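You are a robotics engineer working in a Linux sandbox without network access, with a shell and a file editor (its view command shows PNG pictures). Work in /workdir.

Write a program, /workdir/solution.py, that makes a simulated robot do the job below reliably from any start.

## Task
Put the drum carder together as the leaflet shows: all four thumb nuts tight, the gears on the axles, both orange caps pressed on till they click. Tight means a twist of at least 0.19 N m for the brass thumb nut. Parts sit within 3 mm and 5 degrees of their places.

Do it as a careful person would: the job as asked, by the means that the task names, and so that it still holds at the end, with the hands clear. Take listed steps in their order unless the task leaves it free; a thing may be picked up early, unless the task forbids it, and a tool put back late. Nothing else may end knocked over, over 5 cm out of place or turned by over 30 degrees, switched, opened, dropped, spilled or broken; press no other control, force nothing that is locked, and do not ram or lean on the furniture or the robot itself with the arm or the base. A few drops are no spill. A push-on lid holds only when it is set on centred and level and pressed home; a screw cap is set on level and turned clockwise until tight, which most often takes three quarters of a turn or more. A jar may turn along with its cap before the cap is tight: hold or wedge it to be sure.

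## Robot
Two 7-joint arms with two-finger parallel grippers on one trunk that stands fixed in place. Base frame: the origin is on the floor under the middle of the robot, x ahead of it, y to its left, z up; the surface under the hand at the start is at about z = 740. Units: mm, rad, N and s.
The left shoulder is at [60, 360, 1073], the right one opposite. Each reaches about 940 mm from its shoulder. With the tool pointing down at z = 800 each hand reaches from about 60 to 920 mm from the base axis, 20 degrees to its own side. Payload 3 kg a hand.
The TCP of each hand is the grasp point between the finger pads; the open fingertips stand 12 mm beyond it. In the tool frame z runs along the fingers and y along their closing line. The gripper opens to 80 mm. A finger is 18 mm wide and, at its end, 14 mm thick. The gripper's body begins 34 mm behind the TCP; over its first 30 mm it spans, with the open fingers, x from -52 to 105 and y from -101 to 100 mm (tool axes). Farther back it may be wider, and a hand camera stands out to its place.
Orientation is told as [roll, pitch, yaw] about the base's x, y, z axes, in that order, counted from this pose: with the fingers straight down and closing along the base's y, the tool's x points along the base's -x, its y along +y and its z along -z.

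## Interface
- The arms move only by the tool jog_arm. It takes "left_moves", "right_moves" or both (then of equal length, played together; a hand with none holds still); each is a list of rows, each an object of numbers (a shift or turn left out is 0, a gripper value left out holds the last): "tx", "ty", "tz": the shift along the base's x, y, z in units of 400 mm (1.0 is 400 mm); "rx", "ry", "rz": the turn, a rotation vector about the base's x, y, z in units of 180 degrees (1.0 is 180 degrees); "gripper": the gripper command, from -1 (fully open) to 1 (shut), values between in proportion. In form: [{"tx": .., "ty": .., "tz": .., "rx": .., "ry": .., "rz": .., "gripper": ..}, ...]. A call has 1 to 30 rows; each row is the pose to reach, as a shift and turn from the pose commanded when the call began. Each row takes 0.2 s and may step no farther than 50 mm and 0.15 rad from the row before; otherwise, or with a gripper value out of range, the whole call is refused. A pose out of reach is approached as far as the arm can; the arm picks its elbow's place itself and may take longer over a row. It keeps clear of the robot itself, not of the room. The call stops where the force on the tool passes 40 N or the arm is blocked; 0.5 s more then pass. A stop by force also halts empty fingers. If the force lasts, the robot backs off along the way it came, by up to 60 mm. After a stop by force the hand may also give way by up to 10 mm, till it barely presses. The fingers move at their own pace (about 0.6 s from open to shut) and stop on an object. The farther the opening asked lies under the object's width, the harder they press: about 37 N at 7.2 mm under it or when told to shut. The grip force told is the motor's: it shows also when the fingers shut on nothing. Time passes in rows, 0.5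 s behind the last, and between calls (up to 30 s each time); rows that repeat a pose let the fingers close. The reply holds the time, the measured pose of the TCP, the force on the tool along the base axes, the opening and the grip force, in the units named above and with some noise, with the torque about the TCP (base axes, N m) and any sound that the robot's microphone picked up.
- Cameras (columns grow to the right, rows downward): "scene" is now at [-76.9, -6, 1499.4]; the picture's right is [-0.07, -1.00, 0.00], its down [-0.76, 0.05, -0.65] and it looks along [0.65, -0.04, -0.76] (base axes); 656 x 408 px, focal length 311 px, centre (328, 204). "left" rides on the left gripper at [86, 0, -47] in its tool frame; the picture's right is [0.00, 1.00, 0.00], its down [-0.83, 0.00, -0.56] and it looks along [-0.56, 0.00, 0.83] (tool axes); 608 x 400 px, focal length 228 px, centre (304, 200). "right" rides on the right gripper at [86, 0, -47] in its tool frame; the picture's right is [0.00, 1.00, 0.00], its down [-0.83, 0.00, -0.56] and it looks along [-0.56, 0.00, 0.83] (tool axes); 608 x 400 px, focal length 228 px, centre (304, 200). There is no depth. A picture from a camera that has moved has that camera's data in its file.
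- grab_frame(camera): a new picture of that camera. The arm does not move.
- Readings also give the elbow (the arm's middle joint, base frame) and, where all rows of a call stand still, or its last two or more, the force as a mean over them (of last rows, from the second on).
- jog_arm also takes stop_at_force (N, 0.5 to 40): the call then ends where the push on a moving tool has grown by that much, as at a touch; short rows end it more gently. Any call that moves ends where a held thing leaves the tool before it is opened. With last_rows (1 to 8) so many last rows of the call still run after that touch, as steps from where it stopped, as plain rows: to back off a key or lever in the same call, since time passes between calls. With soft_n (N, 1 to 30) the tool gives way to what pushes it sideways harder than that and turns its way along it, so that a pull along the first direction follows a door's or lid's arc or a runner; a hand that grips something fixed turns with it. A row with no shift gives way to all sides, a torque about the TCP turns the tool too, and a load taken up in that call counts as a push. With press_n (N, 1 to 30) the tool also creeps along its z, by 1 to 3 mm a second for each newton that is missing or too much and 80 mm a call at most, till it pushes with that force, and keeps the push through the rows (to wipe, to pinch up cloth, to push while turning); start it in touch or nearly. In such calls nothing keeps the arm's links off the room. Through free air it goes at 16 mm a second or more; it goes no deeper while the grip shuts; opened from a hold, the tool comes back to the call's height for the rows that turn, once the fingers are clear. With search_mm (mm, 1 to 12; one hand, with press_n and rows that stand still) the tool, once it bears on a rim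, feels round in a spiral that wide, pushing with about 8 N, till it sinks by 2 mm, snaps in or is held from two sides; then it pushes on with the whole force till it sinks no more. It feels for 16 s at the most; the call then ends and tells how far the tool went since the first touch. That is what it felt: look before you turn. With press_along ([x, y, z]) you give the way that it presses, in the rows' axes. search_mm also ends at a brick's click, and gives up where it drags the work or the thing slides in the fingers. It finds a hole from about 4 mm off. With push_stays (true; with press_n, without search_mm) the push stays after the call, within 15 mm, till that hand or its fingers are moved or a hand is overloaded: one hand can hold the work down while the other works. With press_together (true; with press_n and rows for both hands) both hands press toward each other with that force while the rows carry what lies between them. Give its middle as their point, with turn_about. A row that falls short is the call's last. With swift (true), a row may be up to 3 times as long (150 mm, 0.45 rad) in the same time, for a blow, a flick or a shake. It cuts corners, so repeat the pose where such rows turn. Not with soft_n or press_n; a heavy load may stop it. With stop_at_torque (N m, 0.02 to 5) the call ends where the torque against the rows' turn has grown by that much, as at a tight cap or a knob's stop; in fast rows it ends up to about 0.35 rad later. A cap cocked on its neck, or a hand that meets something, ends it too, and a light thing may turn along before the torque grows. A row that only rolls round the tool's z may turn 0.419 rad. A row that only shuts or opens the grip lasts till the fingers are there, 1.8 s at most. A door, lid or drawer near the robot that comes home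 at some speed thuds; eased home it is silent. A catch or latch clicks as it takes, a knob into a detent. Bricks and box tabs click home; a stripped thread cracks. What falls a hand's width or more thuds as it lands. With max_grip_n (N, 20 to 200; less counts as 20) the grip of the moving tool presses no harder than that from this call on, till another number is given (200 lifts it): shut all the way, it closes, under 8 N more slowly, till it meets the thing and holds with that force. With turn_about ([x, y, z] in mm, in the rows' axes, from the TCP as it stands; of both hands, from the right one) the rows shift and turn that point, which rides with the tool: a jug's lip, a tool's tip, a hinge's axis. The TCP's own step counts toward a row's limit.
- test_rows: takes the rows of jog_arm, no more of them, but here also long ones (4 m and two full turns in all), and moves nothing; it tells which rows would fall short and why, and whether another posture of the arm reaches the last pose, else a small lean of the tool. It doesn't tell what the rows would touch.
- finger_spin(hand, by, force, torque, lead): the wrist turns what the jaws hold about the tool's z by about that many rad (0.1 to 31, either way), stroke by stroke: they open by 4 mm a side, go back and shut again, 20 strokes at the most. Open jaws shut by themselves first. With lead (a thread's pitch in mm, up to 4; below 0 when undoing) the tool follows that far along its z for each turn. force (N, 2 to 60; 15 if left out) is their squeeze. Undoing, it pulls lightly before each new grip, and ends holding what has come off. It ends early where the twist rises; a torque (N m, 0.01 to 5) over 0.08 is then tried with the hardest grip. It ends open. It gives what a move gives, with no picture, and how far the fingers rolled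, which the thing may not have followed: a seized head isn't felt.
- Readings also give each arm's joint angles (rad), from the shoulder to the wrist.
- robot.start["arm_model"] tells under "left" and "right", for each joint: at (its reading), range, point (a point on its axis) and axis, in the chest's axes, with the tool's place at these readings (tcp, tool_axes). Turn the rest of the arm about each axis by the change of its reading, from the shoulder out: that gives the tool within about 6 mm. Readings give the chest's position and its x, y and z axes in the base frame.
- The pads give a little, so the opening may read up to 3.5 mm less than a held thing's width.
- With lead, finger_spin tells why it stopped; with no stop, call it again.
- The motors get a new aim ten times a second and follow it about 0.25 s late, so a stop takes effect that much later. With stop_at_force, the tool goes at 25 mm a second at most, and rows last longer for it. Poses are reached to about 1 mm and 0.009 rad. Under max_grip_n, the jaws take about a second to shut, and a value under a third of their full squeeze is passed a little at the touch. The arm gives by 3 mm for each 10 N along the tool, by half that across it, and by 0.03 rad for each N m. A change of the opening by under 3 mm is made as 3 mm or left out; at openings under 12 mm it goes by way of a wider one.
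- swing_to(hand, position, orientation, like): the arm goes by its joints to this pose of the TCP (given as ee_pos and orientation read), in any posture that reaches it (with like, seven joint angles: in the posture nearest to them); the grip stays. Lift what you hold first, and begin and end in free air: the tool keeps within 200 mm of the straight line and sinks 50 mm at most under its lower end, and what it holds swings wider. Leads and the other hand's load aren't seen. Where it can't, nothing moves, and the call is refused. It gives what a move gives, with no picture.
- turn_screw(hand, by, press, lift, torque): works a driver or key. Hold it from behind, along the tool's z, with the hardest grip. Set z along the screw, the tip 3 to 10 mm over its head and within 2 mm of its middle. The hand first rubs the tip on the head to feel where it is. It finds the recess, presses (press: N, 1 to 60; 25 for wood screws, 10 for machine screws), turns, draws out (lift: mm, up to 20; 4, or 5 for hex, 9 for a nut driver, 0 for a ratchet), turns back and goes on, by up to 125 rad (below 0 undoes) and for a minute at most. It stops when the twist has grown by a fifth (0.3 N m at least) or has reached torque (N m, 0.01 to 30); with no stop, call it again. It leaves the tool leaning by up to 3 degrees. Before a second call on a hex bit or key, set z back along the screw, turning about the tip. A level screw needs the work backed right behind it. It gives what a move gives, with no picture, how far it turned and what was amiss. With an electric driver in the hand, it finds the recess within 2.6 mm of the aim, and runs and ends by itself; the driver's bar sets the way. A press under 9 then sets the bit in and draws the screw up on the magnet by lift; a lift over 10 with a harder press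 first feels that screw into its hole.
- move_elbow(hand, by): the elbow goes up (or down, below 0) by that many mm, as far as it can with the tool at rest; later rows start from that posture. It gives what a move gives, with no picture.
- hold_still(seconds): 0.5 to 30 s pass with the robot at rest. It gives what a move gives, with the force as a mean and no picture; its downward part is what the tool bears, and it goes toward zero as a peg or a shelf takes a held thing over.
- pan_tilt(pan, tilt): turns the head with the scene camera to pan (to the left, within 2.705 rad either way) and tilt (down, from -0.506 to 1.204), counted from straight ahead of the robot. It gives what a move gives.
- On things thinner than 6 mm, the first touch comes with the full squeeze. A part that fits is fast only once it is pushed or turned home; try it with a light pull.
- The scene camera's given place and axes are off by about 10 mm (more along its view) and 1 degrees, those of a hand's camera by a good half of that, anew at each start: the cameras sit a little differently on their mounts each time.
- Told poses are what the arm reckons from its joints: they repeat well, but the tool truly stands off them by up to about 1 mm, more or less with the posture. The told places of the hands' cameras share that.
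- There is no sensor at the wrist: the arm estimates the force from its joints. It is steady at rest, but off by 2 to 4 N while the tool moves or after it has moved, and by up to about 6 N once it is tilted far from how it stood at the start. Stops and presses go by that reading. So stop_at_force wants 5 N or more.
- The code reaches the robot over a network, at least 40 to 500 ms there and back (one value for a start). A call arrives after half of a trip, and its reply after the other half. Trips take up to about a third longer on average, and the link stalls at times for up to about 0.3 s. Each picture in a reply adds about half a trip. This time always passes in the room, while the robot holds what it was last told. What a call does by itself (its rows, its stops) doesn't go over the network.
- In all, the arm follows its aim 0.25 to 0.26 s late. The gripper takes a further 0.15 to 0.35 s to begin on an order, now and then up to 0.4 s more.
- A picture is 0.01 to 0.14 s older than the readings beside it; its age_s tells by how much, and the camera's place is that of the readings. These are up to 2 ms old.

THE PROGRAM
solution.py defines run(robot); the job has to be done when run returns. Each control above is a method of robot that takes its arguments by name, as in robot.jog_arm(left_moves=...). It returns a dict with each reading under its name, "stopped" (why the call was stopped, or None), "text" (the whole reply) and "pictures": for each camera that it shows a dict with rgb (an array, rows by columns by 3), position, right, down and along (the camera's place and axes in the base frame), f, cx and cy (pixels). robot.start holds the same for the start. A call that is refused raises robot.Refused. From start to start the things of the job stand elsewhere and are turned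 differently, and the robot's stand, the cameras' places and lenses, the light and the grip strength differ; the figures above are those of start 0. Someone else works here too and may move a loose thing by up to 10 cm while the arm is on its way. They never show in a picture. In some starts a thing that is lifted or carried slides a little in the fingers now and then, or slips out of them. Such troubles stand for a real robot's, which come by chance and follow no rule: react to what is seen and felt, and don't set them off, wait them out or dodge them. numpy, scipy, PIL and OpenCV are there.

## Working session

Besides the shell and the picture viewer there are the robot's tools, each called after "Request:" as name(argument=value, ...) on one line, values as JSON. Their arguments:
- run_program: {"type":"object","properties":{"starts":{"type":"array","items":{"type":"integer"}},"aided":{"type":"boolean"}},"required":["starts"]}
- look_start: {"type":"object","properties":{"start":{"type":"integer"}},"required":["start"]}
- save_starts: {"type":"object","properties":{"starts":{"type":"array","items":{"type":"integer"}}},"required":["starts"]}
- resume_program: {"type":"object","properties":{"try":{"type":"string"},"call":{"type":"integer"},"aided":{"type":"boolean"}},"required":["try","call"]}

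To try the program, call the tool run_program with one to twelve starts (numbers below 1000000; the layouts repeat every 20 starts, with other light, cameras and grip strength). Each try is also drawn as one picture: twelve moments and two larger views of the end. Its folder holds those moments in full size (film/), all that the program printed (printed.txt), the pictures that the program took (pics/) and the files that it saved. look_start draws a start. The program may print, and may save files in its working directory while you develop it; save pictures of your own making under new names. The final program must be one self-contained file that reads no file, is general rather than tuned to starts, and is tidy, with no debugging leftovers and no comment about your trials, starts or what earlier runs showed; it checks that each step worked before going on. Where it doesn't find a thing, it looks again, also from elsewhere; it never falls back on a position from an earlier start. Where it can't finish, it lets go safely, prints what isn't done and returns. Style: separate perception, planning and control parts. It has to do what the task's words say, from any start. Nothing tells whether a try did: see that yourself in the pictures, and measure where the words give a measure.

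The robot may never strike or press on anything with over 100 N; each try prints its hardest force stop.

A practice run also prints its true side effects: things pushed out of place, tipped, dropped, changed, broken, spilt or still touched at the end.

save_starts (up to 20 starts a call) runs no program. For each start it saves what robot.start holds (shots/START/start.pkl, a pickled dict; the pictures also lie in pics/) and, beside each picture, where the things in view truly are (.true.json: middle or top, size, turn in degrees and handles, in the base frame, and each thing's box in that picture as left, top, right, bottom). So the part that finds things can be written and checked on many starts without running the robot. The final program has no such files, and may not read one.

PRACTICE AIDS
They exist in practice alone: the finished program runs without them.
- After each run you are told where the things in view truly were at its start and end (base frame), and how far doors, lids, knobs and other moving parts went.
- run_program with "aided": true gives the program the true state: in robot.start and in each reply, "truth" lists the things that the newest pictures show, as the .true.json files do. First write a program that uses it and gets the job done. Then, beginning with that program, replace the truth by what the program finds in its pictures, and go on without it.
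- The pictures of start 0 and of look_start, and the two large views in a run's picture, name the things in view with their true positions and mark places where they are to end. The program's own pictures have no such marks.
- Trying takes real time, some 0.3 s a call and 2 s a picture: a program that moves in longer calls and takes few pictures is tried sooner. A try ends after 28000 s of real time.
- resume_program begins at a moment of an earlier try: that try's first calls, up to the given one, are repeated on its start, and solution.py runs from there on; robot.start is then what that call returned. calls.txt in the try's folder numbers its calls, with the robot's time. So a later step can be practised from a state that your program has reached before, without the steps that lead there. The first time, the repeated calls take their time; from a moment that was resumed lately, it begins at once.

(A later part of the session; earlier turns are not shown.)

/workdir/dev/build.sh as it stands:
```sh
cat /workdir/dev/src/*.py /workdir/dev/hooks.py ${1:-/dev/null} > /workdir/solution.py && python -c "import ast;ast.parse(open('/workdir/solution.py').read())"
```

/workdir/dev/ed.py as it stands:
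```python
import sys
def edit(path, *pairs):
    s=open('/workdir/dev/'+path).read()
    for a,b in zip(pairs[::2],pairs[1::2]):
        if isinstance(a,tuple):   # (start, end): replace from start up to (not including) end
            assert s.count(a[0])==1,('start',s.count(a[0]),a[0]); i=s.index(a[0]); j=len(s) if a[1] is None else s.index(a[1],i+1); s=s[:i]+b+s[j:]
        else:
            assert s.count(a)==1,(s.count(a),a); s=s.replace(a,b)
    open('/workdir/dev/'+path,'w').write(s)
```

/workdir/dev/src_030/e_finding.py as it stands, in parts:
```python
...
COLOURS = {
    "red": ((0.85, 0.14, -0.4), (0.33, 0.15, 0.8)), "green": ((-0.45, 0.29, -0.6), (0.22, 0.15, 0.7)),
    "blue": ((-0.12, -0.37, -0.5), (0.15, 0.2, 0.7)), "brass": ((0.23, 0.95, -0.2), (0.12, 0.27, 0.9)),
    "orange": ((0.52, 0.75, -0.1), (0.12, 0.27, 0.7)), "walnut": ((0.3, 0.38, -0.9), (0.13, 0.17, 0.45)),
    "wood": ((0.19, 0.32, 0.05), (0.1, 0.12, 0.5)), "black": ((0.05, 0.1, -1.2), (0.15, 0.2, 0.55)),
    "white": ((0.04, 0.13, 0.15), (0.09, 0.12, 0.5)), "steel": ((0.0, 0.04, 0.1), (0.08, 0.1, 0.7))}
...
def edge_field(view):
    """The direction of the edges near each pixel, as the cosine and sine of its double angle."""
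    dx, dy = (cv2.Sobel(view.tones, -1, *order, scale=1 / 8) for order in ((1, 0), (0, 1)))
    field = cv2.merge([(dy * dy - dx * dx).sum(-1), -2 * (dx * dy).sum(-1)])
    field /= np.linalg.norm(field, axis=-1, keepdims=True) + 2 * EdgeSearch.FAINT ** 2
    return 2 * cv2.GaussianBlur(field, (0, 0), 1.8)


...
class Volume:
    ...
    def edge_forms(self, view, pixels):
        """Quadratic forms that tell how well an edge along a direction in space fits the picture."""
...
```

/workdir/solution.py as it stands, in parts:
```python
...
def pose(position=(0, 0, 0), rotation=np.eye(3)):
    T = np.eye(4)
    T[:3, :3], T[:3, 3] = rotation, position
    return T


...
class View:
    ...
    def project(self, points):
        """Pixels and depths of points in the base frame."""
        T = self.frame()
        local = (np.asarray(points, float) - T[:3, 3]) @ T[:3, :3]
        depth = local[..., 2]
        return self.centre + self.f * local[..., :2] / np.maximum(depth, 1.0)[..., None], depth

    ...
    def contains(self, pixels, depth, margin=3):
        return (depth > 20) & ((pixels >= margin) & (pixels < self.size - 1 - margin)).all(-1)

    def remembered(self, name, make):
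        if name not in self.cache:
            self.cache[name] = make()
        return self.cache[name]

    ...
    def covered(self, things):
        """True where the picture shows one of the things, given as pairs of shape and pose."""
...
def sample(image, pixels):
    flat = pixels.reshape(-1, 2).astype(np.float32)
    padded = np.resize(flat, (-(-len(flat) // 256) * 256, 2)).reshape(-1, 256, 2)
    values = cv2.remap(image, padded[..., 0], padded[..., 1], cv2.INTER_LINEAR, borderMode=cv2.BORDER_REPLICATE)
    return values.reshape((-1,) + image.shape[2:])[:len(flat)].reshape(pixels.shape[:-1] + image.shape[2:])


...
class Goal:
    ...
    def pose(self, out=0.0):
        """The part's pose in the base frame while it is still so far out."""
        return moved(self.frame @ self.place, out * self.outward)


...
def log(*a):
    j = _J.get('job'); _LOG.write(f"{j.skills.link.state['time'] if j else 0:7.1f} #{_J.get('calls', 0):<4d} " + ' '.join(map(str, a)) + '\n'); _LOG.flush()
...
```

```bash
cd /workdir; free -m; ls runs | cut -d_ -f1 | uniq -c | awk '$1>4' | tr '\n' ' '; for n in $(ls runs | cut -d_ -f1 | uniq -c | awk '$1>4{print $2}' | head -3); do for r in runs/${n}_*; do f=$(ls $r/log.txt $r/*.pkl 2>/dev/null | head -1); [ -n "$f" ] && echo $r $(stat -c '%w %y' $f | cut -c12-19,47-55); done; done; for r in runs/027_* runs/031_*; do echo $r $(stat -c '%w %y' $r/log.txt | cut -c12-19,47-55) $(tail -1 $r/log.txt | cut -c1-20); done; grep -h "cpu" runs/030_start204/log.txt | grep -o "cpu [0-9]*" | awk '{s+=$2} END {print s}'
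```

```text
               total        used        free      shared  buff/cache   available
Mem:            3984         378        3440          13         396        3605
Swap:              0           0           0
     10 022       8 033 runs/022_start102 18:09:49 18:09:49
runs/022_start104 18:09:55 18:09:55
runs/022_start105 18:10:02 18:10:02
runs/022_start106 18:10:07 18:10:07
runs/022_start108 18:10:11 18:10:11
runs/022_start109 18:10:18 18:10:18
runs/022_start110 18:10:23 18:10:23
runs/022_start113 18:10:28 18:10:28
runs/022_start116 18:10:34 18:10:34
runs/022_start117 18:10:39 18:10:39
runs/033_start0 06:57:38 06:58:38
runs/033_start106 06:57:13 06:58:13
runs/033_start108 06:57:13 06:58:20
runs/033_start110 06:57:38 06:58:35
runs/033_start203 06:57:14 06:58:17
runs/033_start204 06:57:14 06:58:14
runs/033_start211 06:57:37 06:58:33
runs/033_start217 06:57:36 06:58:30
runs/027_start200 19:45:06 20:36:51 2014.0 #835 END
runs/027_start201 19:45:08 20:04:54 956.0 #580 END
runs/027_start202 19:45:06 19:57:25 573.1 #296 END
runs/027_start203 19:45:07 20:32:36 1886.7 #698 END
runs/031_start108 06:00:07 06:03:56 306.4 #122 END
runs/031_start203 06:00:07 06:03:40 280.5 #122 END
runs/031_start204 06:00:08 06:03:47 285.2 #122 END
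runs/031_start217 06:00:06 06:03:35 268.6 #126 END
117
```

```bash
cd /workdir; grep -n "class View" -A75 dev/src/c_edges.py | sed -n 1,80p; sed -n 1,120p dev/src/e_finding.py
```

```text
30:class View:
31-    """One picture, with the place of its camera and of the hand that carries it."""
32-
33-    def __init__(self, picture, camera, width=80.0):
34-        self.rgb = np.asarray(picture["rgb"], np.uint8)
35-        self.told = pose(picture["position"], nearest_rotation(
36-            np.column_stack([picture["right"], picture["down"], picture["along"]])))
37-        self.f, self.centre = float(picture["f"]), np.array([picture["cx"], picture["cy"]]) - 0.5
38-        self.size = np.array(self.rgb.shape[1::-1])
39-        self.camera, self.tool, self.width = camera, self.told @ inverse(CAMERA_MOUNT), width
40-        self.carried, self.cache = [], {}
41-
42-    def from_hand(self):
43-        """The same picture with the tool frame for its base frame."""
44-        view = copy.copy(self)
45-        view.told, view.tool, view.carried = CAMERA_MOUNT, np.eye(4), []
46-        return view
47-
48-    def frame(self, error=None):
49-        return self.told @ (self.camera.slip if error is None else slipped(error))
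50-
51-    @property
52-    def eye(self):
53-        return self.frame()[:3, 3]
54-
55-    def project(self, points):
56-        """Pixels and depths of points in the base frame."""
57-        T = self.frame()
58-        local = (np.asarray(points, float) - T[:3, 3]) @ T[:3, :3]
59-        depth = local[..., 2]
60-        return self.centre + self.f * local[..., :2] / np.maximum(depth, 1.0)[..., None], depth
61-
62-    def rays(self, pixels, error=None):
63-        flat = (np.asarray(pixels, float) - self.centre) / self.f
64-        return unit(np.concatenate([flat, np.ones_like(flat[..., :1])], -1) @ self.frame(error)[:3, :3].T)
65-
66-    def at_height(self, pixels, z):
67-        rays = self.rays(pixels)
68-        return self.eye + rays * ((z - self.eye[2]) / np.minimum(rays[..., 2], -1e-3))[..., None]
69-
70-    def contains(self, pixels, depth, margin=3):
71-        return (depth > 20) & ((pixels >= margin) & (pixels < self.size - 1 - margin)).all(-1)
72-
73-    def remembered(self, name, make):
74-        if name not in self.cache:
75-            self.cache[name] = make()
76-        return self.cache[name]
77-
78-    @property
79-    def tones(self):
80-        """Brightness and two colour differences, lightly smoothed, for finding edges."""
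81-        def make():
82-            root = np.sqrt(self.rgb.astype(np.float32) + 12)
83-            r, g, b = cv2.split(root * (10 / np.median(root)))
84-            return cv2.merge([cv2.GaussianBlur((r + g + b) / 3, (0, 0), 0.5),
85-                              cv2.GaussianBlur(r - g, (0, 0), 0.7), cv2.GaussianBlur((r + g) / 2 - b, (0, 0), 0.7) * 0.7])
86-        return self.remembered("tones", make)
87-
88-    def covered(self, things):
89-        """True where the picture shows one of the things, given as pairs of shape and pose."""
90-        mask = np.zeros(self.rgb.shape[:2], np.uint8)
91-        for shape, T in things:
92-            for solid in shape.solids:
93-                pixels, depth = self.project(apply(T, solid.hull(300.0)))
94-                if depth.max() > 0 and np.abs(pixels).max() < 1e5:
95-                    cv2.fillConvexPoly(mask, cv2.convexHull(np.round(pixels).astype(np.int32)), 1)
96-        return cv2.dilate(mask, np.ones((7, 7), np.uint8)) > 0
97-
98-    @property
99-    def own_hand(self):
100-        """True where the picture shows the fingers or the gripper's body."""
101-        hand = [finger_shape(round(self.width)), PALM_FACE]
102-        return self.remembered("hand", lambda: self.covered([] if self.tool is None else [(s, self.tool) for s in hand]))
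103-
104-    def shows(self, points, others=()):
105-        """Which points lie in the picture, hidden neither by the hand nor by the others."""


# =====================================================================================
# Perception: finding a thing anywhere on the table by its colours and edges
# =====================================================================================

# Middle and spread of log(red / green), log(green / blue) and log(brightness / the picture's median).
COLOURS = {
    "red": ((0.85, 0.14, -0.4), (0.33, 0.15, 0.8)), "green": ((-0.45, 0.29, -0.6), (0.22, 0.15, 0.7)),
    "blue": ((-0.12, -0.37, -0.5), (0.15, 0.2, 0.7)), "brass": ((0.23, 0.95, -0.2), (0.12, 0.27, 0.9)),
    "orange": ((0.52, 0.75, -0.1), (0.12, 0.27, 0.7)), "walnut": ((0.3, 0.38, -0.9), (0.13, 0.17, 0.45)),
    "wood": ((0.19, 0.32, 0.05), (0.1, 0.12, 0.5)), "black": ((0.05, 0.1, -1.2), (0.15, 0.2, 0.55)),
    "white": ((0.04, 0.13, 0.15), (0.09, 0.12, 0.5)), "steel": ((0.0, 0.04, 0.1), (0.08, 0.1, 0.7))}


def likeness(view, colour):
    """How well each pixel matches a colour, between 0 and 1."""
    def tints():
        r, g, b = cv2.split(cv2.GaussianBlur(view.rgb.astype(np.float32), (0, 0), 1.0) + 8)
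        return np.log(cv2.merge([r / g, g / b, (r + g + b) / np.median(r + g + b)]))
    middle, width = np.array(COLOURS[colour], np.float32)
    return 1 / (1 + (((view.remembered("tints", tints) - middle) / width) ** 2).sum(-1) ** 2 / 5)


def edge_field(view):
    """The direction of the edges near each pixel, as the cosine and sine of its double angle."""
    dx, dy = (cv2.Sobel(view.tones, -1, *order, scale=1 / 8) for order in ((1, 0), (0, 1)))
    field = cv2.merge([(dy * dy - dx * dx).sum(-1), -2 * (dx * dy).sum(-1)])
    field /= np.linalg.norm(field, axis=-1, keepdims=True) + 2 * EdgeSearch.FAINT ** 2
    return 2 * cv2.GaussianBlur(field, (0, 0), 1.8)


def coloured_points(shape, step):
    """Points on the shape's outer faces, with their normals and the names of their colours."""
    points, normals, names = [], [], []
    for solid in shape.solids:
        if solid.colour:
            p, n = solid.surface(step)
            outer = np.min([s.distance(p + 0.6 * n) for s in shape.solids], 0) > 0
            points, normals, names = points + [p[outer]], normals + [n[outer]], names + [solid.colour] * outer.sum()
    return np.vstack(points), np.vstack(normals), np.array(names)


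def colour_match(shape, T, views, others=()):
    """How well the pictures show the shape's colours at this pose, each colour counting alike."""
    points, normals, names = coloured_points(shape, shape.radius / 8)
    points, normals = apply(T, points + 0.6 * normals), normals @ T[:3, :3].T
    matches = {}
    for view in views:
        seen = (unit(view.eye - points) * normals).sum(1) > 0.3
        seen[seen] = view.shows(points[seen], list(others) + [(shape, T)] + [c for c in view.carried if c[0] is not shape])
        for name in set(names[seen]):
            pixels = view.project(points[seen & (names == name)])[0]
            matches.setdefault(name, []).extend(sample(view.remembered(name, lambda: likeness(view, name)), pixels))
    return float(np.mean([np.mean(m) for m in matches.values()])) if matches else 0.0


def thinned(count, most):
    return np.random.default_rng(0).permutation(count)[:most]


def even_choice(names, allowed, most):
    """Indices of allowed points, as many of each colour."""
    groups = [np.flatnonzero(allowed & (names == name)) for name in sorted(set(names))]
    return np.concatenate([group[thinned(len(group), most // len(groups))] for group in groups])


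class Volume:
    """What the pictures say of each cell in a block of space: its colours and the edges through it."""
    CELL = 4.0
    PAIRS = np.triu_indices(3)

    def __init__(self, views, low, high, colours, known=()):
        self.low = np.array(low, float)
        axes = [np.arange(a, b + self.CELL, self.CELL, np.float32) for a, b in zip(low, high)]
        cells = np.stack(np.meshgrid(*axes, indexing="ij"), -1)
        self.size, cells = np.array(cells.shape[:3]), cells.reshape(-1, 3)
        sums, seen = np.zeros((6 + len(colours), len(cells)), np.float32), np.full(len(cells), 0.7, np.float32)
        for view in views:
            pixels, depth = view.project(cells)
            inside = np.flatnonzero(view.contains(pixels, depth) & (depth < 520))
            columns, rows = np.round(pixels[inside]).astype(int).T
            inside = inside[~(view.own_hand | view.covered(list(known) + view.carried))[rows, columns]]
            if len(inside):
                pixels = pixels[inside]
                sums[:6, inside] += self.edge_forms(view, pixels)
                for k, name in enumerate(colours):
                    sums[6 + k, inside] += sample(view.remembered(name, lambda: likeness(view, name)), pixels)
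                seen[inside] += 1
        self.layers = np.ascontiguousarray((sums / seen).reshape(-1, *self.size).transpose(3, 0, 1, 2))
        self.channel = {name: 6 + k for k, name in enumerate(colours)}

    def edge_forms(self, view, pixels):
        """Quadratic forms that tell how well an edge along a direction in space fits the picture."""
        cosine, sine = sample(view.remembered("field", lambda: edge_field(view)), pixels).T
        x, y = ((pixels - view.centre) / view.f).astype(np.float32).T
        right, down, along = view.frame()[:3, :3].T.astype(np.float32)[..., None]
        a, b = (right - x * along) / np.sqrt(1 + x * x), (down - y * along) / np.sqrt(1 + y * y)
        i, j = self.PAIRS
        return cosine * (a[i] * a[j] - b[i] * b[j]) + sine * (a[i] * b[j] + b[i] * a[j])

    def form_of(self, tangents):
        i, j = self.PAIRS
        return (tangents[..., i] * tangents[..., j] * np.where(i == j, 1, 2)).astype(np.float32)

    def window(self, channel, point, margin):
        x, y, z = np.round((point - [0, 0, self.low[2]]) / self.CELL).astype(int)
        return self.layers[np.clip(z, 0, self.size[2] - 1), channel, margin + x:self.size[0] - margin + x,
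                           margin + y:self.size[1] - margin + y]

    def matches(self, shape, rest, most):
        """The likeliest poses of a shape that lies like rest, at any place and heading: (score, pose)."""
        eyes = [apply(inverse(rest), rest[:3, 3] + [x, y, 400]) for x, y in ((0, 0), (250, 0), (-250, 0), (0, 250), (0, -250))]
        edges = np.vstack([shape.edges(eye) for eye in eyes])
        edges = edges[thinned(len(edges), 50)]
        points, normals, names = coloured_points(shape, shape.radius / 12)
        chosen = even_choice(names, normals @ rest[2, :3] > -0.1, 30)
        reach = np.linalg.norm(apply(rest, np.vstack([edges[:, :3], points[chosen]]))[:, :2], axis=1).max()
        margin = int(reach / self.CELL) + 1
        poses = [turn(EZ, yaw) @ rest for yaw in np.degrees(spread(2 * np.pi, 1.5 * self.CELL / reach))]
```

```bash
cd /workdir/dev; grep -n "def sample" -A10 src/c_edges.py; grep -n "likeness\|remembered(" src/*.py | cut -c1-140; sed -n 120,185p src/e_finding.py | grep -n "layers\|self.size" 
```

```text
118:def sample(image, pixels):
119-    flat = pixels.reshape(-1, 2).astype(np.float32)
120-    padded = np.resize(flat, (-(-len(flat) // 256) * 256, 2)).reshape(-1, 256, 2)
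121-    values = cv2.remap(image, padded[..., 0], padded[..., 1], cv2.INTER_LINEAR, borderMode=cv2.BORDER_REPLICATE)
122-    return values.reshape((-1,) + image.shape[2:])[:len(flat)].reshape(pixels.shape[:-1] + image.shape[2:])
123-
124-
125-# =====================================================================================
126-# Perception: fitting a shape to the edges in the pictures
127-# =====================================================================================
128-
src/c_edges.py:73:    def remembered(self, name, make):
src/c_edges.py:86:        return self.remembered("tones", make)
src/c_edges.py:102:        return self.remembered("hand", lambda: self.covered([] if self.tool is None else [(s, self.tool) for s in hand]))
src/d_calibration.py:14:    return view.remembered("features", make)
src/e_finding.py:16:def likeness(view, colour):
src/e_finding.py:22:    return 1 / (1 + (((view.remembered("tints", tints) - middle) / width) ** 2).sum(-1) ** 2 / 5)
src/e_finding.py:54:            matches.setdefault(name, []).extend(sample(view.remembered(name, lambda: likeness(view, name)), pixels))
src/e_finding.py:88:                    sums[6 + k, inside] += sample(view.remembered(name, lambda: likeness(view, name)), pixels)
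src/e_finding.py:95:        cosine, sine = sample(view.remembered("field", lambda: edge_field(view)), pixels).T
2:        scores = np.zeros((len(poses), *(self.size[:2] - 2 * margin)), np.float32)
28:                return np.moveaxis(np.clip(np.round(places).astype(int), 0, self.size - 1), -1, 0)
35:            along = (self.layers[z, :6, x, y] * self.form_of(turned(edges[:, 3:6]))).sum(-1)
37:            return 2 * upper_mean(along, edges[:, 6:9]) + upper_mean(self.layers[z, channels, x, y], normals[chosen])
58:        count = self.size.prod() // 3
60:                                         self.low + random.random((count, 3)) * self.size * self.CELL, 1500, 60)
```

```bash
cd /workdir/dev; cat > /tmp/p5.py <<'EOF'
exec(open('ed.py').read())
edit('src/e_finding.py',
('def likeness(view, colour):','def edge_field(view):'),
'''def likeness(view, colour, pixels):
    """How well the picture matches a colour at the pixels, between 0 and 1."""
    def make():
        r, g, b = cv2.split(cv2.GaussianBlur(view.rgb.astype(np.float32), (0, 0), 1.0) + 8)
        tints = np.log(cv2.merge([r / g, g / b, (r + g + b) / np.median(r + g + b)]))
        middle, width = np.array(COLOURS[colour], np.float32)
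        return np.round(255 / (1 + (((tints - middle) / width) ** 2).sum(-1) ** 2 / 5)).astype(np.uint8)
    return sample(view.remembered(colour, make), pixels) / np.float32(255)


''',
'extend(sample(view.remembered(name, lambda: likeness(view, name)), pixels))','extend(likeness(view, name, pixels))',
('        axes = [np.arange(a, b + self.CELL','    def edge_forms(self'),
'''        xs, ys, zs = (np.arange(a, b + self.CELL, self.CELL) for a, b in zip(low, high))
        self.size = np.array([len(xs), len(ys), len(zs)])
        self.channel = {name: 6 + k for k, name in enumerate(colours)}
        self.layers = np.zeros((len(zs), 6 + len(colours), len(xs), len(ys)), np.float32)
        hidden = [view.own_hand | view.covered(list(known) + view.carried) for view in views]
        for layer, z in zip(self.layers, zs):
            cells = np.stack(np.meshgrid(xs, ys, z, indexing="ij"), -1).reshape(-1, 3)
            sums, seen = layer.reshape(len(layer), -1), np.full(len(cells), 0.7, np.float32)
            for view, mask in zip(views, hidden):
                pixels, depth = view.project(cells)
                inside = np.flatnonzero(view.contains(pixels, depth) & (depth < 520))
                columns, rows = np.round(pixels[inside]).astype(int).T
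                inside = inside[~mask[rows, columns]]
                if len(inside):
                    sums[:6, inside] += self.edge_forms(view, pixels[inside])
                    for name, channel in self.channel.items():
                        sums[channel, inside] += likeness(view, name, pixels[inside])
                    seen[inside] += 1
            sums /= seen

''')
EOF
python /tmp/p5.py; cd ..; cp solution.py /tmp/old_solution.py; sh dev/build.sh; cat >> /tmp/m1.py <<'EOF'
for q in sc.parts: print(q.kind.name, None if q.pose is None else np.round(q.pose[:3,3],1), end='; ')
EOF
OMP_NUM_THREADS=1 python /tmp/m1.py; head -12 dev/tools.py; sed -n 174,200p dev/src/e_finding.py
```

```text
start peak 95 MB now 95 cpu 0
views peak 111 MB now 111 cpu 0
board peak 239 MB now 217 cpu 2
stock peak 286 MB now 263 cpu 18
chute peak 286 MB now 263 cpu 21
gear peak 286 MB now 264 cpu 26
nut peak 286 MB now 265 cpu 29
gear awk peak 286 MB now 265 cpu 32
thorough peak 570 MB now 297 cpu 49
side wall [663.2 237.4 780.4]; side wall [677.9 281.  780. ]; feed chute [388.8 322.2 744. ]; small drum [ 376.9 -176.6  776.4]; large drum [ 560.9 -204.7  796.6]; bearing rail [635.8 157.  761.5]; bearing rail [648.2 194.9 761.3]; drum guard [470.4 263.2 759.3]; brush bar [449.  198.6 759.2]; thumb nut [432.5 -25.3 754.5]; thumb nut [353.9 171.5 751.5]; thumb nut [369.6 217.9 751. ]; thumb nut [507.7 318.6 753.9]; crank gear [358.6 -76.2 798.2]; white gear [390.2  18.8 800.8]; axle cap [533.9 220.2 755.8]; axle cap [549.7 267.5 755.5]; import glob,json,pickle,os,sys
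SRC=sorted(glob.glob('/workdir/dev/src/*.py'))
exec(compile(''.join(open(f).read() for f in SRC),'all','exec'),globals())
np.set_printoptions(precision=2,suppress=True,linewidth=170)
CAM0=pose((86,0,-47),nearest_rotation(np.array([[0,1,0],[-.8271,0,-.562],[-.562,0,.8271]]).T))
def old_views(run,herun='runs/005_start0'):
    he=pickle.load(open(herun+'/he.pkl','rb')); cams={}
    for c in ('left','right'): cams[c]=Camera(); cams[c].error=he[c,6]
    V={}
    for f in sorted(glob.glob(run+'/pics/*.png')):
        n,c=os.path.basename(f)[:-4].split('_')
        if c=='scene' or n=='000': continue
            for k in np.argsort(-score)[:40 * most]:
                place = tuple(centres[k] // 20)
                crowd[place] += 1
                kept += [k] * (crowd[place] <= most_together and len(kept) < most)
            return rotations[kept], centres[kept], score[kept]

        count = self.size.prod() // 3
        rotations, centres, score = best(Rotation.random(count, random_state=0).as_matrix(),
                                         self.low + random.random((count, 3)) * self.size * self.CELL, 1500, 60)
        for radians, mm in zip((1.5, 1.0, 0.5, 0.3, 0.2, 0.12, 0.08, 0.05, 0.03), np.geomspace(8, 1, 9)):
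            parents = np.tile(np.arange(len(centres)), 20)
            sway = random.normal(size=(2, len(parents), 3)) * (np.arange(len(parents)) >= len(centres))[:, None]
            rotations, centres, score = best(Rotation.from_rotvec(radians * sway[0]).as_matrix() @ rotations[parents],
                                             centres[parents] + mm * sway[1], 800, 60)
        return [(s, pose(centre - R @ shape.centre, R)) for s, R, centre in zip(score, rotations, centres)]
```

Request:
run_program(starts=[301,308,309,311,312,313,314,315,318,319])

```text
start 301: the program ran to its end; ended at 1696 s after 871 calls; force stops 0; side effects: none; picture: runs/034_start301/film.png
truly, at the start (base frame, mm): carder side wall middle [727.0, 232.0, 781.0], turned -18.0 degrees; green bearing rail middle [698.0, 146.0, 761.0], turned -18.0 degrees; carder side wall middle [712.0, 188.0, 781.0], turned -18.0 degrees; green bearing rail middle [686.0, 108.0, 761.0], turned -18.0 degrees; carder feed chute middle [541.0, 277.0, 769.0], turned -108.0 degrees; large carding drum middle [589.0, -249.0, 797.0], turned -108.0 degrees; small carding drum middle [405.0, -220.0, 777.0], turned -108.0 degrees; packer brush bar middle [500.0, 152.0, 759.0], turned -108.0 degrees; red drum guard middle [516.0, 204.0, 759.0], turned -108.0 degrees; large white gear middle [440.0, -31.0, 799.0], turned -108.0 degrees; black crank gear middle [395.0, -122.0, 787.0], turned -108.0 degrees; brass thumb nut middle [417.0, 87.0, 754.0], turned 40.0 degrees; brass thumb nut middle [409.0, 244.0, 747.0], turned 87.0 degrees; brass thumb nut middle [495.0, -44.0, 754.0], turned 20.0 degrees; brass thumb nut middle [500.0, 3.0, 754.0], turned -57.0 degrees; orange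 axle cap middle [599.0, 218.0, 755.0], turned -108.0 degrees
truly, at the end (base frame, mm): carder side wall middle [610.0, -35.0, 799.0], turned -107.0 degrees; green bearing rail middle [675.0, -56.0, 836.0], turned -107.0 degrees; carder side wall middle [675.0, -55.0, 799.0], turned -107.0 degrees; green bearing rail middle [610.0, -35.0, 836.0], turned -107.0 degrees; carder feed chute middle [671.0, 43.0, 790.0], turned -107.0 degrees; large carding drum middle [615.0, -55.0, 824.0], turned -107.0 degrees; small carding drum middle [635.0, 10.0, 824.0], turned -107.0 degrees; packer brush bar middle [621.0, -114.0, 848.0], turned -107.0 degrees; red drum guard middle [663.0, 17.0, 848.0], turned -107.0 degrees; large white gear middle [440.0, -31.0, 799.0], turned -108.0 degrees; black crank gear middle [395.0, -123.0, 787.0], turned -108.0 degrees; brass thumb nut middle [588.0, -108.0, 860.0], turned -154.0 degrees; brass thumb nut middle [698.0, 17.0, 860.0], turned 125.0 degrees; brass thumb nut middle [493.0, -39.0, 760.0], turned 9.0 degrees; brass thumb nut middle [633.0, 37.0, 860.0], turned -48.0 degrees; orange axle cap middle [599.0, 218.0, 755.0], turned -108.0 degrees
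Stopped: no way is found to take the thumb nut.
Not on the carder: thumb nut, crank gear, white gear, axle cap, axle cap.

start 308: the program ran to its end; ended at 2117 s after 1126 calls; force stops 0; side effects: none; picture: runs/034_start308/film.png
truly, at the start (base frame, mm): carder side wall middle [677.0, 132.0, 781.0], turned -18.0 degrees; green bearing rail middle [648.0, 46.0, 761.0], turned -18.0 degrees; carder side wall middle [662.0, 88.0, 781.0], turned -18.0 degrees; green bearing rail middle [636.0, 8.0, 761.0], turned -18.0 degrees; carder feed chute middle [369.0, 141.0, 762.0], turned -64.0 degrees; large carding drum middle [539.0, -349.0, 797.0], turned -108.0 degrees; small carding drum middle [355.0, -320.0, 777.0], turned -108.0 degrees; packer brush bar middle [450.0, 52.0, 759.0], turned -108.0 degrees; red drum guard middle [466.0, 104.0, 759.0], turned -108.0 degrees; large white gear middle [390.0, -131.0, 799.0], turned -108.0 degrees; black crank gear middle [345.0, -222.0, 787.0], turned -108.0 degrees; brass thumb nut middle [401.0, 12.0, 754.0], turned -108.0 degrees; brass thumb nut middle [383.0, -42.0, 754.0], turned 153.0 degrees; brass thumb nut middle [428.0, -157.0, 754.0], turned -88.0 degrees; brass thumb nut middle [369.0, 75.0, 750.0], turned 107.0 degrees; orange axle cap middle [549.0, 118.0, 755.0], turned -108.0 degrees
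truly, at the end (base frame, mm): carder side wall middle [562.0, -140.0, 799.0], turned -110.0 degrees; green bearing rail middle [562.0, -140.0, 836.0], turned -110.0 degrees; carder side wall middle [626.0, -164.0, 799.0], turned -110.0 degrees; green bearing rail middle [626.0, -164.0, 836.0], turned -110.0 degrees; carder feed chute middle [626.0, -65.0, 790.0], turned -110.0 degrees; large carding drum middle [566.0, -161.0, 824.0], turned -110.0 degrees; small carding drum middle [590.0, -97.0, 824.0], turned -110.0 degrees; packer brush bar middle [569.0, -220.0, 848.0], turned -110.0 degrees; red drum guard middle [617.0, -91.0, 848.0], turned -110.0 degrees; large white gear middle [555.0, -85.0, 823.0], turned -110.0 degrees; black crank gear middle [518.0, -142.0, 811.0], turned -110.0 degrees; brass thumb nut middle [652.0, -93.0, 860.0], turned 129.0 degrees; brass thumb nut middle [588.0, -69.0, 860.0], turned 37.0 degrees; brass thumb nut middle [536.0, -212.0, 860.0], turned 4.0 degrees; brass thumb nut middle [600.0, -236.0, 860.0], turned -81.0 degrees; orange axle cap middle [507.0, -139.0, 824.0], turned -110.0 degrees
The drum carder is put together.

start 309: the program ran to its end; ended at 348 s after 202 calls; force stops 0; side effects: none; picture: runs/034_start309/film.png
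truly, at the start (base frame, mm): carder side wall middle [727.0, 182.0, 781.0], turned -18.0 degrees; green bearing rail middle [698.0, 95.0, 761.0], turned -18.0 degrees; carder side wall middle [712.0, 138.0, 781.0], turned -18.0 degrees; green bearing rail middle [686.0, 57.0, 761.0], turned -18.0 degrees; carder feed chute middle [433.0, 257.0, 757.0], turned 128.0 degrees; large carding drum middle [589.0, -299.0, 797.0], turned -108.0 degrees; small carding drum middle [405.0, -270.0, 777.0], turned -108.0 degrees; packer brush bar middle [500.0, 102.0, 759.0], turned -108.0 degrees; red drum guard middle [517.0, 154.0, 759.0], turned -108.0 degrees; large white gear middle [440.0, -81.0, 799.0], turned -108.0 degrees; black crank gear middle [395.0, -172.0, 787.0], turned -108.0 degrees; brass thumb nut middle [399.0, 61.0, 751.0], turned -1.0 degrees; brass thumb nut middle [422.0, 127.0, 751.0], turned 104.0 degrees; brass thumb nut middle [407.0, 12.0, 754.0], turned 163.0 degrees; brass thumb nut middle [501.0, -140.0, 754.0], turned -176.0 degrees; orange axle cap middle [599.0, 168.0, 755.0], turned -108.0 degrees
truly, at the end (base frame, mm): carder side wall middle [613.0, -84.0, 799.0], turned -108.0 degrees; green bearing rail middle [698.0, 95.0, 761.0], turned -18.0 degrees; carder side wall middle [677.0, -105.0, 799.0], turned -108.0 degrees; green bearing rail middle [686.0, 57.0, 761.0], turned -18.0 degrees; carder feed chute middle [582.0, 209.0, 769.0], turned 102.0 degrees; large carding drum middle [589.0, -299.0, 797.0], turned -108.0 degrees; small carding drum middle [405.0, -270.0, 777.0], turned -108.0 degrees; packer brush bar middle [500.0, 102.0, 759.0], turned -108.0 degrees; red drum guard middle [517.0, 154.0, 759.0], turned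 -108.0 degrees; large white gear middle [440.0, -81.0, 799.0], turned -108.0 degrees; black crank gear middle [395.0, -172.0, 787.0], turned -108.0 degrees; brass thumb nut middle [399.0, 61.0, 751.0], turned -1.0 degrees; brass thumb nut middle [422.0, 127.0, 751.0], turned 104.0 degrees; brass thumb nut middle [407.0, 12.0, 754.0], turned 163.0 degrees; brass thumb nut middle [518.0, 227.0, 754.0], turned 104.0 degrees; orange axle cap middle [599.0, 168.0, 755.0], turned -108.0 degrees
Stopped: stopped in row 3 (left hand): the held thing left the tool; the commanded pose is now the measured one.
Not on the carder: feed chute, small drum, large drum, bearing rail, bearing rail, drum guard, brush bar, thumb nut, thumb nut, thumb nut, thumb nut, crank gear, white gear, axle cap, axle cap.

start 311: the program ran to its end; ended at 3312 s after 1364 calls; force stops 0; side effects: none; picture: runs/034_start311/film.png
truly, at the start (base frame, mm): carder side wall middle [727.0, 282.0, 781.0], turned -18.0 degrees; green bearing rail middle [698.0, 196.0, 761.0], turned -18.0 degrees; carder side wall middle [712.0, 238.0, 781.0], turned -18.0 degrees; green bearing rail middle [686.0, 158.0, 761.0], turned -18.0 degrees; carder feed chute middle [541.0, 327.0, 769.0], turned -108.0 degrees; large carding drum middle [589.0, -199.0, 797.0], turned -108.0 degrees; small carding drum middle [405.0, -170.0, 777.0], turned -108.0 degrees; packer brush bar middle [500.0, 202.0, 759.0], turned -108.0 degrees; red drum guard middle [516.0, 254.0, 759.0], turned -108.0 degrees; large white gear middle [440.0, 19.0, 799.0], turned -108.0 degrees; black crank gear middle [395.0, -72.0, 787.0], turned -108.0 degrees; brass thumb nut middle [471.0, 100.0, 754.0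], turned -73.0 degrees; brass thumb nut middle [502.0, -21.0, 754.0], turned -37.0 degrees; brass thumb nut middle [424.0, 320.0, 747.0], turned 15.0 degrees; brass thumb nut middle [415.0, 268.0, 747.0], turned -122.0 degrees; orange axle cap middle [599.0, 268.0, 755.0], turned -108.0 degrees
truly, at the end (base frame, mm): carder side wall middle [657.0, -30.0, 799.0], turned -116.0 degrees; green bearing rail middle [596.0, 0.0, 836.0], turned -116.0 degrees; carder side wall middle [596.0, 0.0, 799.0], turned -116.0 degrees; green bearing rail middle [657.0, -30.0, 836.0], turned -116.0 degrees; carder feed chute middle [667.0, 69.0, 790.0], turned -116.0 degrees; large carding drum middle [597.0, -20.0, 824.0], turned -117.0 degrees; small carding drum middle [628.0, 41.0, 824.0], turned -116.0 degrees; packer brush bar middle [594.0, -80.0, 848.0], turned -117.0 degrees; red drum guard middle [655.0, 44.0, 848.0], turned -116.0 degrees; large white gear middle [440.0, 17.0, 799.0], turned -108.0 degrees; black crank gear middle [395.0, -72.0, 787.0], turned -108.0 degrees; brass thumb nut middle [629.0, 68.0, 860.0], turned -153.0 degrees; brass thumb nut middle [562.0, -68.0, 860.0], turned 152.0 degrees; brass thumb nut middle [424.0, 320.0, 747.0], turned 15.0 degrees; brass thumb nut middle [623.0, -98.0, 860.0], turned 53.0 degrees; orange axle cap middle [599.0, 268.0, 755.0], turned -108.0 degrees
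Stopped: the nut does not come tight.
Not on the carder: thumb nut, thumb nut, crank gear, white gear, axle cap, axle cap.

start 312: the program ran to its end; ended at 1996 s after 1093 calls; force stops 0; side effects: none; picture: runs/034_start312/film.png
truly, at the start (base frame, mm): carder side wall middle [677.0, 232.0, 781.0], turned -18.0 degrees; green bearing rail middle [648.0, 145.0, 761.0], turned -18.0 degrees; carder side wall middle [662.0, 188.0, 781.0], turned -18.0 degrees; green bearing rail middle [636.0, 107.0, 761.0], turned -18.0 degrees; carder feed chute middle [491.0, 277.0, 769.0], turned -108.0 degrees; large carding drum middle [539.0, -249.0, 797.0], turned -108.0 degrees; small carding drum middle [355.0, -220.0, 777.0], turned -108.0 degrees; packer brush bar middle [450.0, 152.0, 759.0], turned -108.0 degrees; red drum guard middle [467.0, 204.0, 759.0], turned -108.0 degrees; large white gear middle [390.0, -31.0, 799.0], turned -108.0 degrees; black crank gear middle [345.0, -122.0, 787.0], turned -108.0 degrees; brass thumb nut middle [374.0, 135.0, 754.0], turned 74.0 degrees; brass thumb nut middle [437.0, 38.0, 754.0], turned -64.0 degrees; brass thumb nut middle [389.0, 209.0, 754.0], turned 164.0 degrees; brass thumb nut middle [437.0, 97.0, 754.0], turned 177.0 degrees; orange axle cap middle [549.0, 218.0, 755.0], turned -108.0 degrees
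truly, at the end (base frame, mm): carder side wall middle [567.0, -35.0, 799.0], turned -110.0 degrees; green bearing rail middle [568.0, -35.0, 836.0], turned -110.0 degrees; carder side wall middle [632.0, -59.0, 799.0], turned -110.0 degrees; green bearing rail middle [633.0, -57.0, 836.0], turned -110.0 degrees; carder feed chute middle [631.0, 41.0, 790.0], turned -110.0 degrees; large carding drum middle [572.0, -56.0, 824.0], turned -109.0 degrees; small carding drum middle [596.0, 9.0, 824.0], turned -109.0 degrees; packer brush bar middle [576.0, -114.0, 848.0], turned -110.0 degrees; red drum guard middle [622.0, 15.0, 848.0], turned -110.0 degrees; large white gear middle [561.0, 21.0, 823.0], turned -109.0 degrees; black crank gear middle [523.0, -39.0, 811.0], turned -109.0 degrees; brass thumb nut middle [542.0, -106.0, 860.0], turned 109.0 degrees; brass thumb nut middle [658.0, 14.0, 860.0], turned 161.0 degrees; brass thumb nut middle [606.0, -129.0, 860.0], turned -72.0 degrees; brass thumb nut middle [594.0, 37.0, 860.0], turned -15.0 degrees; orange axle cap middle [536.0, 29.0, 824.0], turned -109.0 degrees
The drum carder is put together.

start 313: the program ran to its end; ended at 1339 s after 708 calls; force stops 0; side effects: none; picture: runs/034_start313/film.png
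truly, at the start (base frame, mm): carder side wall middle [777.0, 232.0, 781.0], turned -18.0 degrees; green bearing rail middle [748.0, 145.0, 761.0], turned -18.0 degrees; carder side wall middle [762.0, 188.0, 781.0], turned -18.0 degrees; green bearing rail middle [736.0, 107.0, 761.0], turned -18.0 degrees; carder feed chute middle [472.0, 290.0, 757.0], turned 159.0 degrees; large carding drum middle [639.0, -249.0, 797.0], turned -108.0 degrees; small carding drum middle [455.0, -220.0, 777.0], turned -108.0 degrees; packer brush bar middle [550.0, 152.0, 759.0], turned -108.0 degrees; red drum guard middle [567.0, 204.0, 759.0], turned -108.0 degrees; large white gear middle [490.0, -31.0, 799.0], turned -108.0 degrees; black crank gear middle [445.0, -122.0, 787.0], turned -108.0 degrees; brass thumb nut middle [536.0, 270.0, 754.0], turned -95.0 degrees; brass thumb nut middle [449.0, 88.0, 754.0], turned -166.0 degrees; brass thumb nut middle [556.0, -55.0, 754.0], turned -34.0 degrees; brass thumb nut middle [489.0, 209.0, 754.0], turned 156.0 degrees; orange axle cap middle [649.0, 218.0, 755.0], turned -108.0 degrees
truly, at the end (base frame, mm): carder side wall middle [727.0, -56.0, 799.0], turned -108.0 degrees; green bearing rail middle [662.0, -35.0, 836.0], turned -108.0 degrees; carder side wall middle [662.0, -34.0, 799.0], turned -108.0 degrees; green bearing rail middle [727.0, -56.0, 836.0], turned 72.0 degrees; carder feed chute middle [724.0, 44.0, 790.0], turned -108.0 degrees; large carding drum middle [667.0, -54.0, 824.0], turned -109.0 degrees; small carding drum middle [689.0, 11.0, 824.0], turned -108.0 degrees; packer brush bar middle [672.0, -114.0, 848.0], turned -108.0 degrees; red drum guard middle [715.0, 17.0, 848.0], turned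 -108.0 degrees; large white gear middle [491.0, -31.0, 799.0], turned -108.0 degrees; black crank gear middle [445.0, -123.0, 787.0], turned -108.0 degrees; brass thumb nut middle [750.0, 17.0, 866.0], turned 36.0 degrees; brass thumb nut middle [444.0, 90.0, 751.0], turned -156.0 degrees; brass thumb nut middle [638.0, -107.0, 860.0], turned 133.0 degrees; brass thumb nut middle [686.0, 38.0, 860.0], turned -171.0 degrees; orange axle cap middle [649.0, 218.0, 755.0], turned -108.0 degrees
Stopped: no hand can turn the nut.
Not on the carder: thumb nut, thumb nut, crank gear, white gear, axle cap, axle cap.

start 314: the program ran to its end; ended at 2451 s after 1224 calls; force stops 0; side effects: none; picture: runs/034_start314/film.png
truly, at the start (base frame, mm): carder side wall middle [727.0, 132.0, 781.0], turned -18.0 degrees; green bearing rail middle [698.0, 45.0, 761.0], turned -18.0 degrees; carder side wall middle [712.0, 88.0, 781.0], turned -18.0 degrees; green bearing rail middle [686.0, 7.0, 761.0], turned -18.0 degrees; carder feed chute middle [468.0, 185.0, 769.0], turned 144.0 degrees; large carding drum middle [589.0, -349.0, 797.0], turned -108.0 degrees; small carding drum middle [405.0, -320.0, 777.0], turned -108.0 degrees; packer brush bar middle [500.0, 52.0, 759.0], turned -108.0 degrees; red drum guard middle [517.0, 104.0, 759.0], turned -108.0 degrees; large white gear middle [440.0, -131.0, 799.0], turned -108.0 degrees; black crank gear middle [395.0, -222.0, 787.0], turned -108.0 degrees; brass thumb nut middle [451.0, 12.0, 754.0], turned -108.0 degrees; brass thumb nut middle [444.0, -52.0, 754.0], turned -1.0 degrees; brass thumb nut middle [504.0, -5.0, 754.0], turned -108.0 degrees; brass thumb nut middle [488.0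, -115.0, 754.0], turned 121.0 degrees; orange axle cap middle [599.0, 118.0, 755.0], turned -108.0 degrees
truly, at the end (base frame, mm): carder side wall middle [618.0, -134.0, 799.0], turned -111.0 degrees; green bearing rail middle [619.0, -134.0, 836.0], turned -111.0 degrees; carder side wall middle [682.0, -159.0, 799.0], turned -111.0 degrees; green bearing rail middle [682.0, -159.0, 836.0], turned 69.0 degrees; carder feed chute middle [683.0, -60.0, 790.0], turned -111.0 degrees; large carding drum middle [622.0, -155.0, 824.0], turned -111.0 degrees; small carding drum middle [647.0, -91.0, 824.0], turned -110.0 degrees; packer brush bar middle [624.0, -214.0, 848.0], turned -111.0 degrees; red drum guard middle [673.0, -85.0, 848.0], turned -111.0 degrees; large white gear middle [613.0, -78.0, 823.0], turned -110.0 degrees; black crank gear middle [574.0, -137.0, 811.0], turned -111.0 degrees; brass thumb nut middle [655.0, -230.0, 860.0], turned -94.0 degrees; brass thumb nut middle [645.0, -64.0, 860.0], turned -132.0 degrees; brass thumb nut middle [591.0, -206.0, 860.0], turned 128.0 degrees; brass thumb nut middle [709.0, -88.0, 860.0], turned 67.0 degrees; orange axle cap middle [563.0, -132.0, 824.0], turned -111.0 degrees
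The drum carder is put together.

start 315: the program ran to its end; ended at 1719 s after 934 calls; force stops 0; side effects: none; picture: runs/034_start315/film.png
truly, at the start (base frame, mm): carder side wall middle [677.0, 232.0, 781.0], turned -18.0 degrees; green bearing rail middle [648.0, 146.0, 761.0], turned -18.0 degrees; carder side wall middle [662.0, 188.0, 781.0], turned -18.0 degrees; green bearing rail middle [636.0, 108.0, 761.0], turned -18.0 degrees; carder feed chute middle [491.0, 277.0, 769.0], turned -108.0 degrees; large carding drum middle [539.0, -249.0, 797.0], turned -108.0 degrees; small carding drum middle [355.0, -220.0, 777.0], turned -108.0 degrees; packer brush bar middle [450.0, 152.0, 759.0], turned -108.0 degrees; red drum guard middle [466.0, 204.0, 759.0], turned -108.0 degrees; large white gear middle [390.0, -31.0, 799.0], turned -108.0 degrees; black crank gear middle [345.0, -122.0, 787.0], turned -108.0 degrees; brass thumb nut middle [345.0, 181.0, 747.0], turned 2.0 degrees; brass thumb nut middle [354.0, 103.0, 754.0], turned 172.0 degrees; brass thumb nut middle [381.0, 270.0, 747.0], turned 113.0 degrees; brass thumb nut middle [434.0, -134.0, 754.0], turned 137.0 degrees; orange axle cap middle [549.0, 218.0, 755.0], turned -108.0 degrees
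truly, at the end (base frame, mm): carder side wall middle [563.0, -35.0, 799.0], turned -109.0 degrees; green bearing rail middle [563.0, -35.0, 836.0], turned -109.0 degrees; carder side wall middle [627.0, -58.0, 799.0], turned -109.0 degrees; green bearing rail middle [627.0, -58.0, 836.0], turned -109.0 degrees; carder feed chute middle [626.0, 41.0, 790.0], turned -109.0 degrees; large carding drum middle [567.0, -56.0, 824.0], turned -110.0 degrees; small carding drum middle [590.0, 9.0, 824.0], turned -109.0 degrees; packer brush bar middle [571.0, -115.0, 848.0], turned -109.0 degrees; red drum guard middle [616.0, 15.0, 848.0], turned -110.0 degrees; large white gear middle [390.0, -31.0, 799.0], turned -108.0 degrees; black crank gear middle [345.0, -122.0, 787.0], turned -108.0 degrees; brass thumb nut middle [601.0, -129.0, 860.0], turned 22.0 degrees; brass thumb nut middle [652.0, 14.0, 860.0], turned 155.0 degrees; brass thumb nut middle [537.0, -107.0, 860.0], turned -71.0 degrees; brass thumb nut middle [587.0, 36.0, 860.0], turned -96.0 degrees; orange axle cap middle [604.0, 191.0, 755.0], turned -102.0 degrees
Stopped: the fingers missed the nut.
Not on the carder: thumb nut, crank gear, white gear, axle cap, axle cap.

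start 318: the program ran to its end; ended at 3339 s after 1363 calls; force stops 1, the hardest at 40 N; side effects: none; picture: runs/034_start318/film.png
truly, at the start (base frame, mm): carder side wall middle [727.0, 132.0, 781.0], turned -18.0 degrees; green bearing rail middle [698.0, 46.0, 761.0], turned -18.0 degrees; carder side wall middle [712.0, 88.0, 781.0], turned -18.0 degrees; green bearing rail middle [686.0, 8.0, 761.0], turned -18.0 degrees; carder feed chute middle [480.0, 182.0, 769.0], turned -2.0 degrees; large carding drum middle [589.0, -349.0, 797.0], turned -108.0 degrees; small carding drum middle [405.0, -320.0, 777.0], turned -108.0 degrees; packer brush bar middle [500.0, 52.0, 759.0], turned -108.0 degrees; red drum guard middle [516.0, 104.0, 759.0], turned -108.0 degrees; large white gear middle [440.0, -131.0, 799.0], turned -108.0 degrees; black crank gear middle [395.0, -222.0, 787.0], turned -108.0 degrees; brass thumb nut middle [420.0, 86.0, 748.0], turned -71.0 degrees; brass thumb nut middle [488.0, -27.0, 754.0], turned -16.0 degrees; brass thumb nut middle [483.0, -158.0, 754.0], turned 120.0 degrees; brass thumb nut middle [493.0, -106.0, 754.0], turned -113.0 degrees; orange axle cap middle [599.0, 118.0, 755.0], turned -108.0 degrees
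truly, at the end (base frame, mm): carder side wall middle [587.0, -166.0, 799.0], turned -118.0 degrees; green bearing rail middle [586.0, -166.0, 836.0], turned -118.0 degrees; carder side wall middle [647.0, -197.0, 799.0], turned -118.0 degrees; green bearing rail middle [647.0, -197.0, 836.0], turned 62.0 degrees; carder feed chute middle [660.0, -98.0, 790.0], turned -118.0 degrees; large carding drum middle [587.0, -186.0, 824.0], turned -118.0 degrees; small carding drum middle [620.0, -125.0, 824.0], turned -118.0 degrees; packer brush bar middle [583.0, -245.0, 848.0], turned -118.0 degrees; red drum guard middle [647.0, -124.0, 848.0], turned -118.0 degrees; large white gear middle [440.0, -130.0, 798.0], turned -108.0 degrees; black crank gear middle [394.0, -222.0, 787.0], turned -108.0 degrees; brass thumb nut middle [610.0, -264.0, 860.0], turned -150.0 degrees; brass thumb nut middle [622.0, -98.0, 860.0], turned -10.0 degrees; brass thumb nut middle [682.0, -130.0, 860.0], turned -178.0 degrees; brass thumb nut middle [550.0, -232.0, 860.0], turned -106.0 degrees; orange axle cap middle [598.0, 119.0, 755.0], turned -108.0 degrees
Stopped: the fingers missed the nut.
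Not on the carder: thumb nut, crank gear, white gear, axle cap, axle cap.

start 319: the program ran to its end; ended at 699 s after 428 calls; force stops 0; side effects: none; picture: runs/034_start319/film.png
truly, at the start (base frame, mm): carder side wall middle [677.0, 282.0, 781.0], turned -18.0 degrees; green bearing rail middle [648.0, 195.0, 761.0], turned -18.0 degrees; carder side wall middle [662.0, 238.0, 781.0], turned -18.0 degrees; green bearing rail middle [636.0, 157.0, 761.0], turned -18.0 degrees; carder feed chute middle [491.0, 327.0, 769.0], turned -108.0 degrees; large carding drum middle [539.0, -199.0, 797.0], turned -108.0 degrees; small carding drum middle [355.0, -170.0, 777.0], turned -108.0 degrees; packer brush bar middle [450.0, 202.0, 759.0], turned -108.0 degrees; red drum guard middle [467.0, 254.0, 759.0], turned -108.0 degrees; large white gear middle [390.0, 19.0, 799.0], turned -108.0 degrees; black crank gear middle [345.0, -72.0, 787.0], turned -108.0 degrees; brass thumb nut middle [448.0, -6.0, 754.0], turned -167.0 degrees; brass thumb nut middle [364.0, 309.0, 747.0], turned 174.0 degrees; brass thumb nut middle [414.0, 103.0, 754.0], turned 20.0 degrees; brass thumb nut middle [348.0, 104.0, 754.0], turned -174.0 degrees; orange axle cap middle [549.0, 268.0, 755.0], turned -108.0 degrees
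truly, at the end (base frame, mm): carder side wall middle [562.0, 16.0, 799.0], turned -108.0 degrees; green bearing rail middle [487.0, 99.0, 754.0], turned -108.0 degrees; carder side wall middle [627.0, -5.0, 799.0], turned -108.0 degrees; green bearing rail middle [563.0, 16.0, 836.0], turned -108.0 degrees; carder feed chute middle [623.0, 95.0, 790.0], turned -108.0 degrees; large carding drum middle [567.0, -4.0, 824.0], turned -108.0 degrees; small carding drum middle [589.0, 62.0, 824.0], turned -108.0 degrees; packer brush bar middle [450.0, 202.0, 759.0], turned -108.0 degrees; red drum guard middle [467.0, 254.0, 759.0], turned -108.0 degrees; large white gear middle [390.0, 19.0, 799.0], turned -108.0 degrees; black crank gear middle [345.0, -72.0, 787.0], turned -108.0 degrees; brass thumb nut middle [442.0, 151.0, 754.0], turned -128.0 degrees; brass thumb nut middle [364.0, 309.0, 747.0], turned 174.0 degrees; brass thumb nut middle [385.0, 169.0, 754.0], turned 100.0 degrees; brass thumb nut middle [348.0, 104.0, 754.0], turned -174.0 degrees; orange axle cap middle [549.0, 268.0, 755.0], turned -108.0 degrees
Stopped: the bearing rail is not where it was.
Not on the carder: bearing rail, drum guard, brush bar, thumb nut, thumb nut, thumb nut, thumb nut, crank gear, white gear, axle cap, axle cap.
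```

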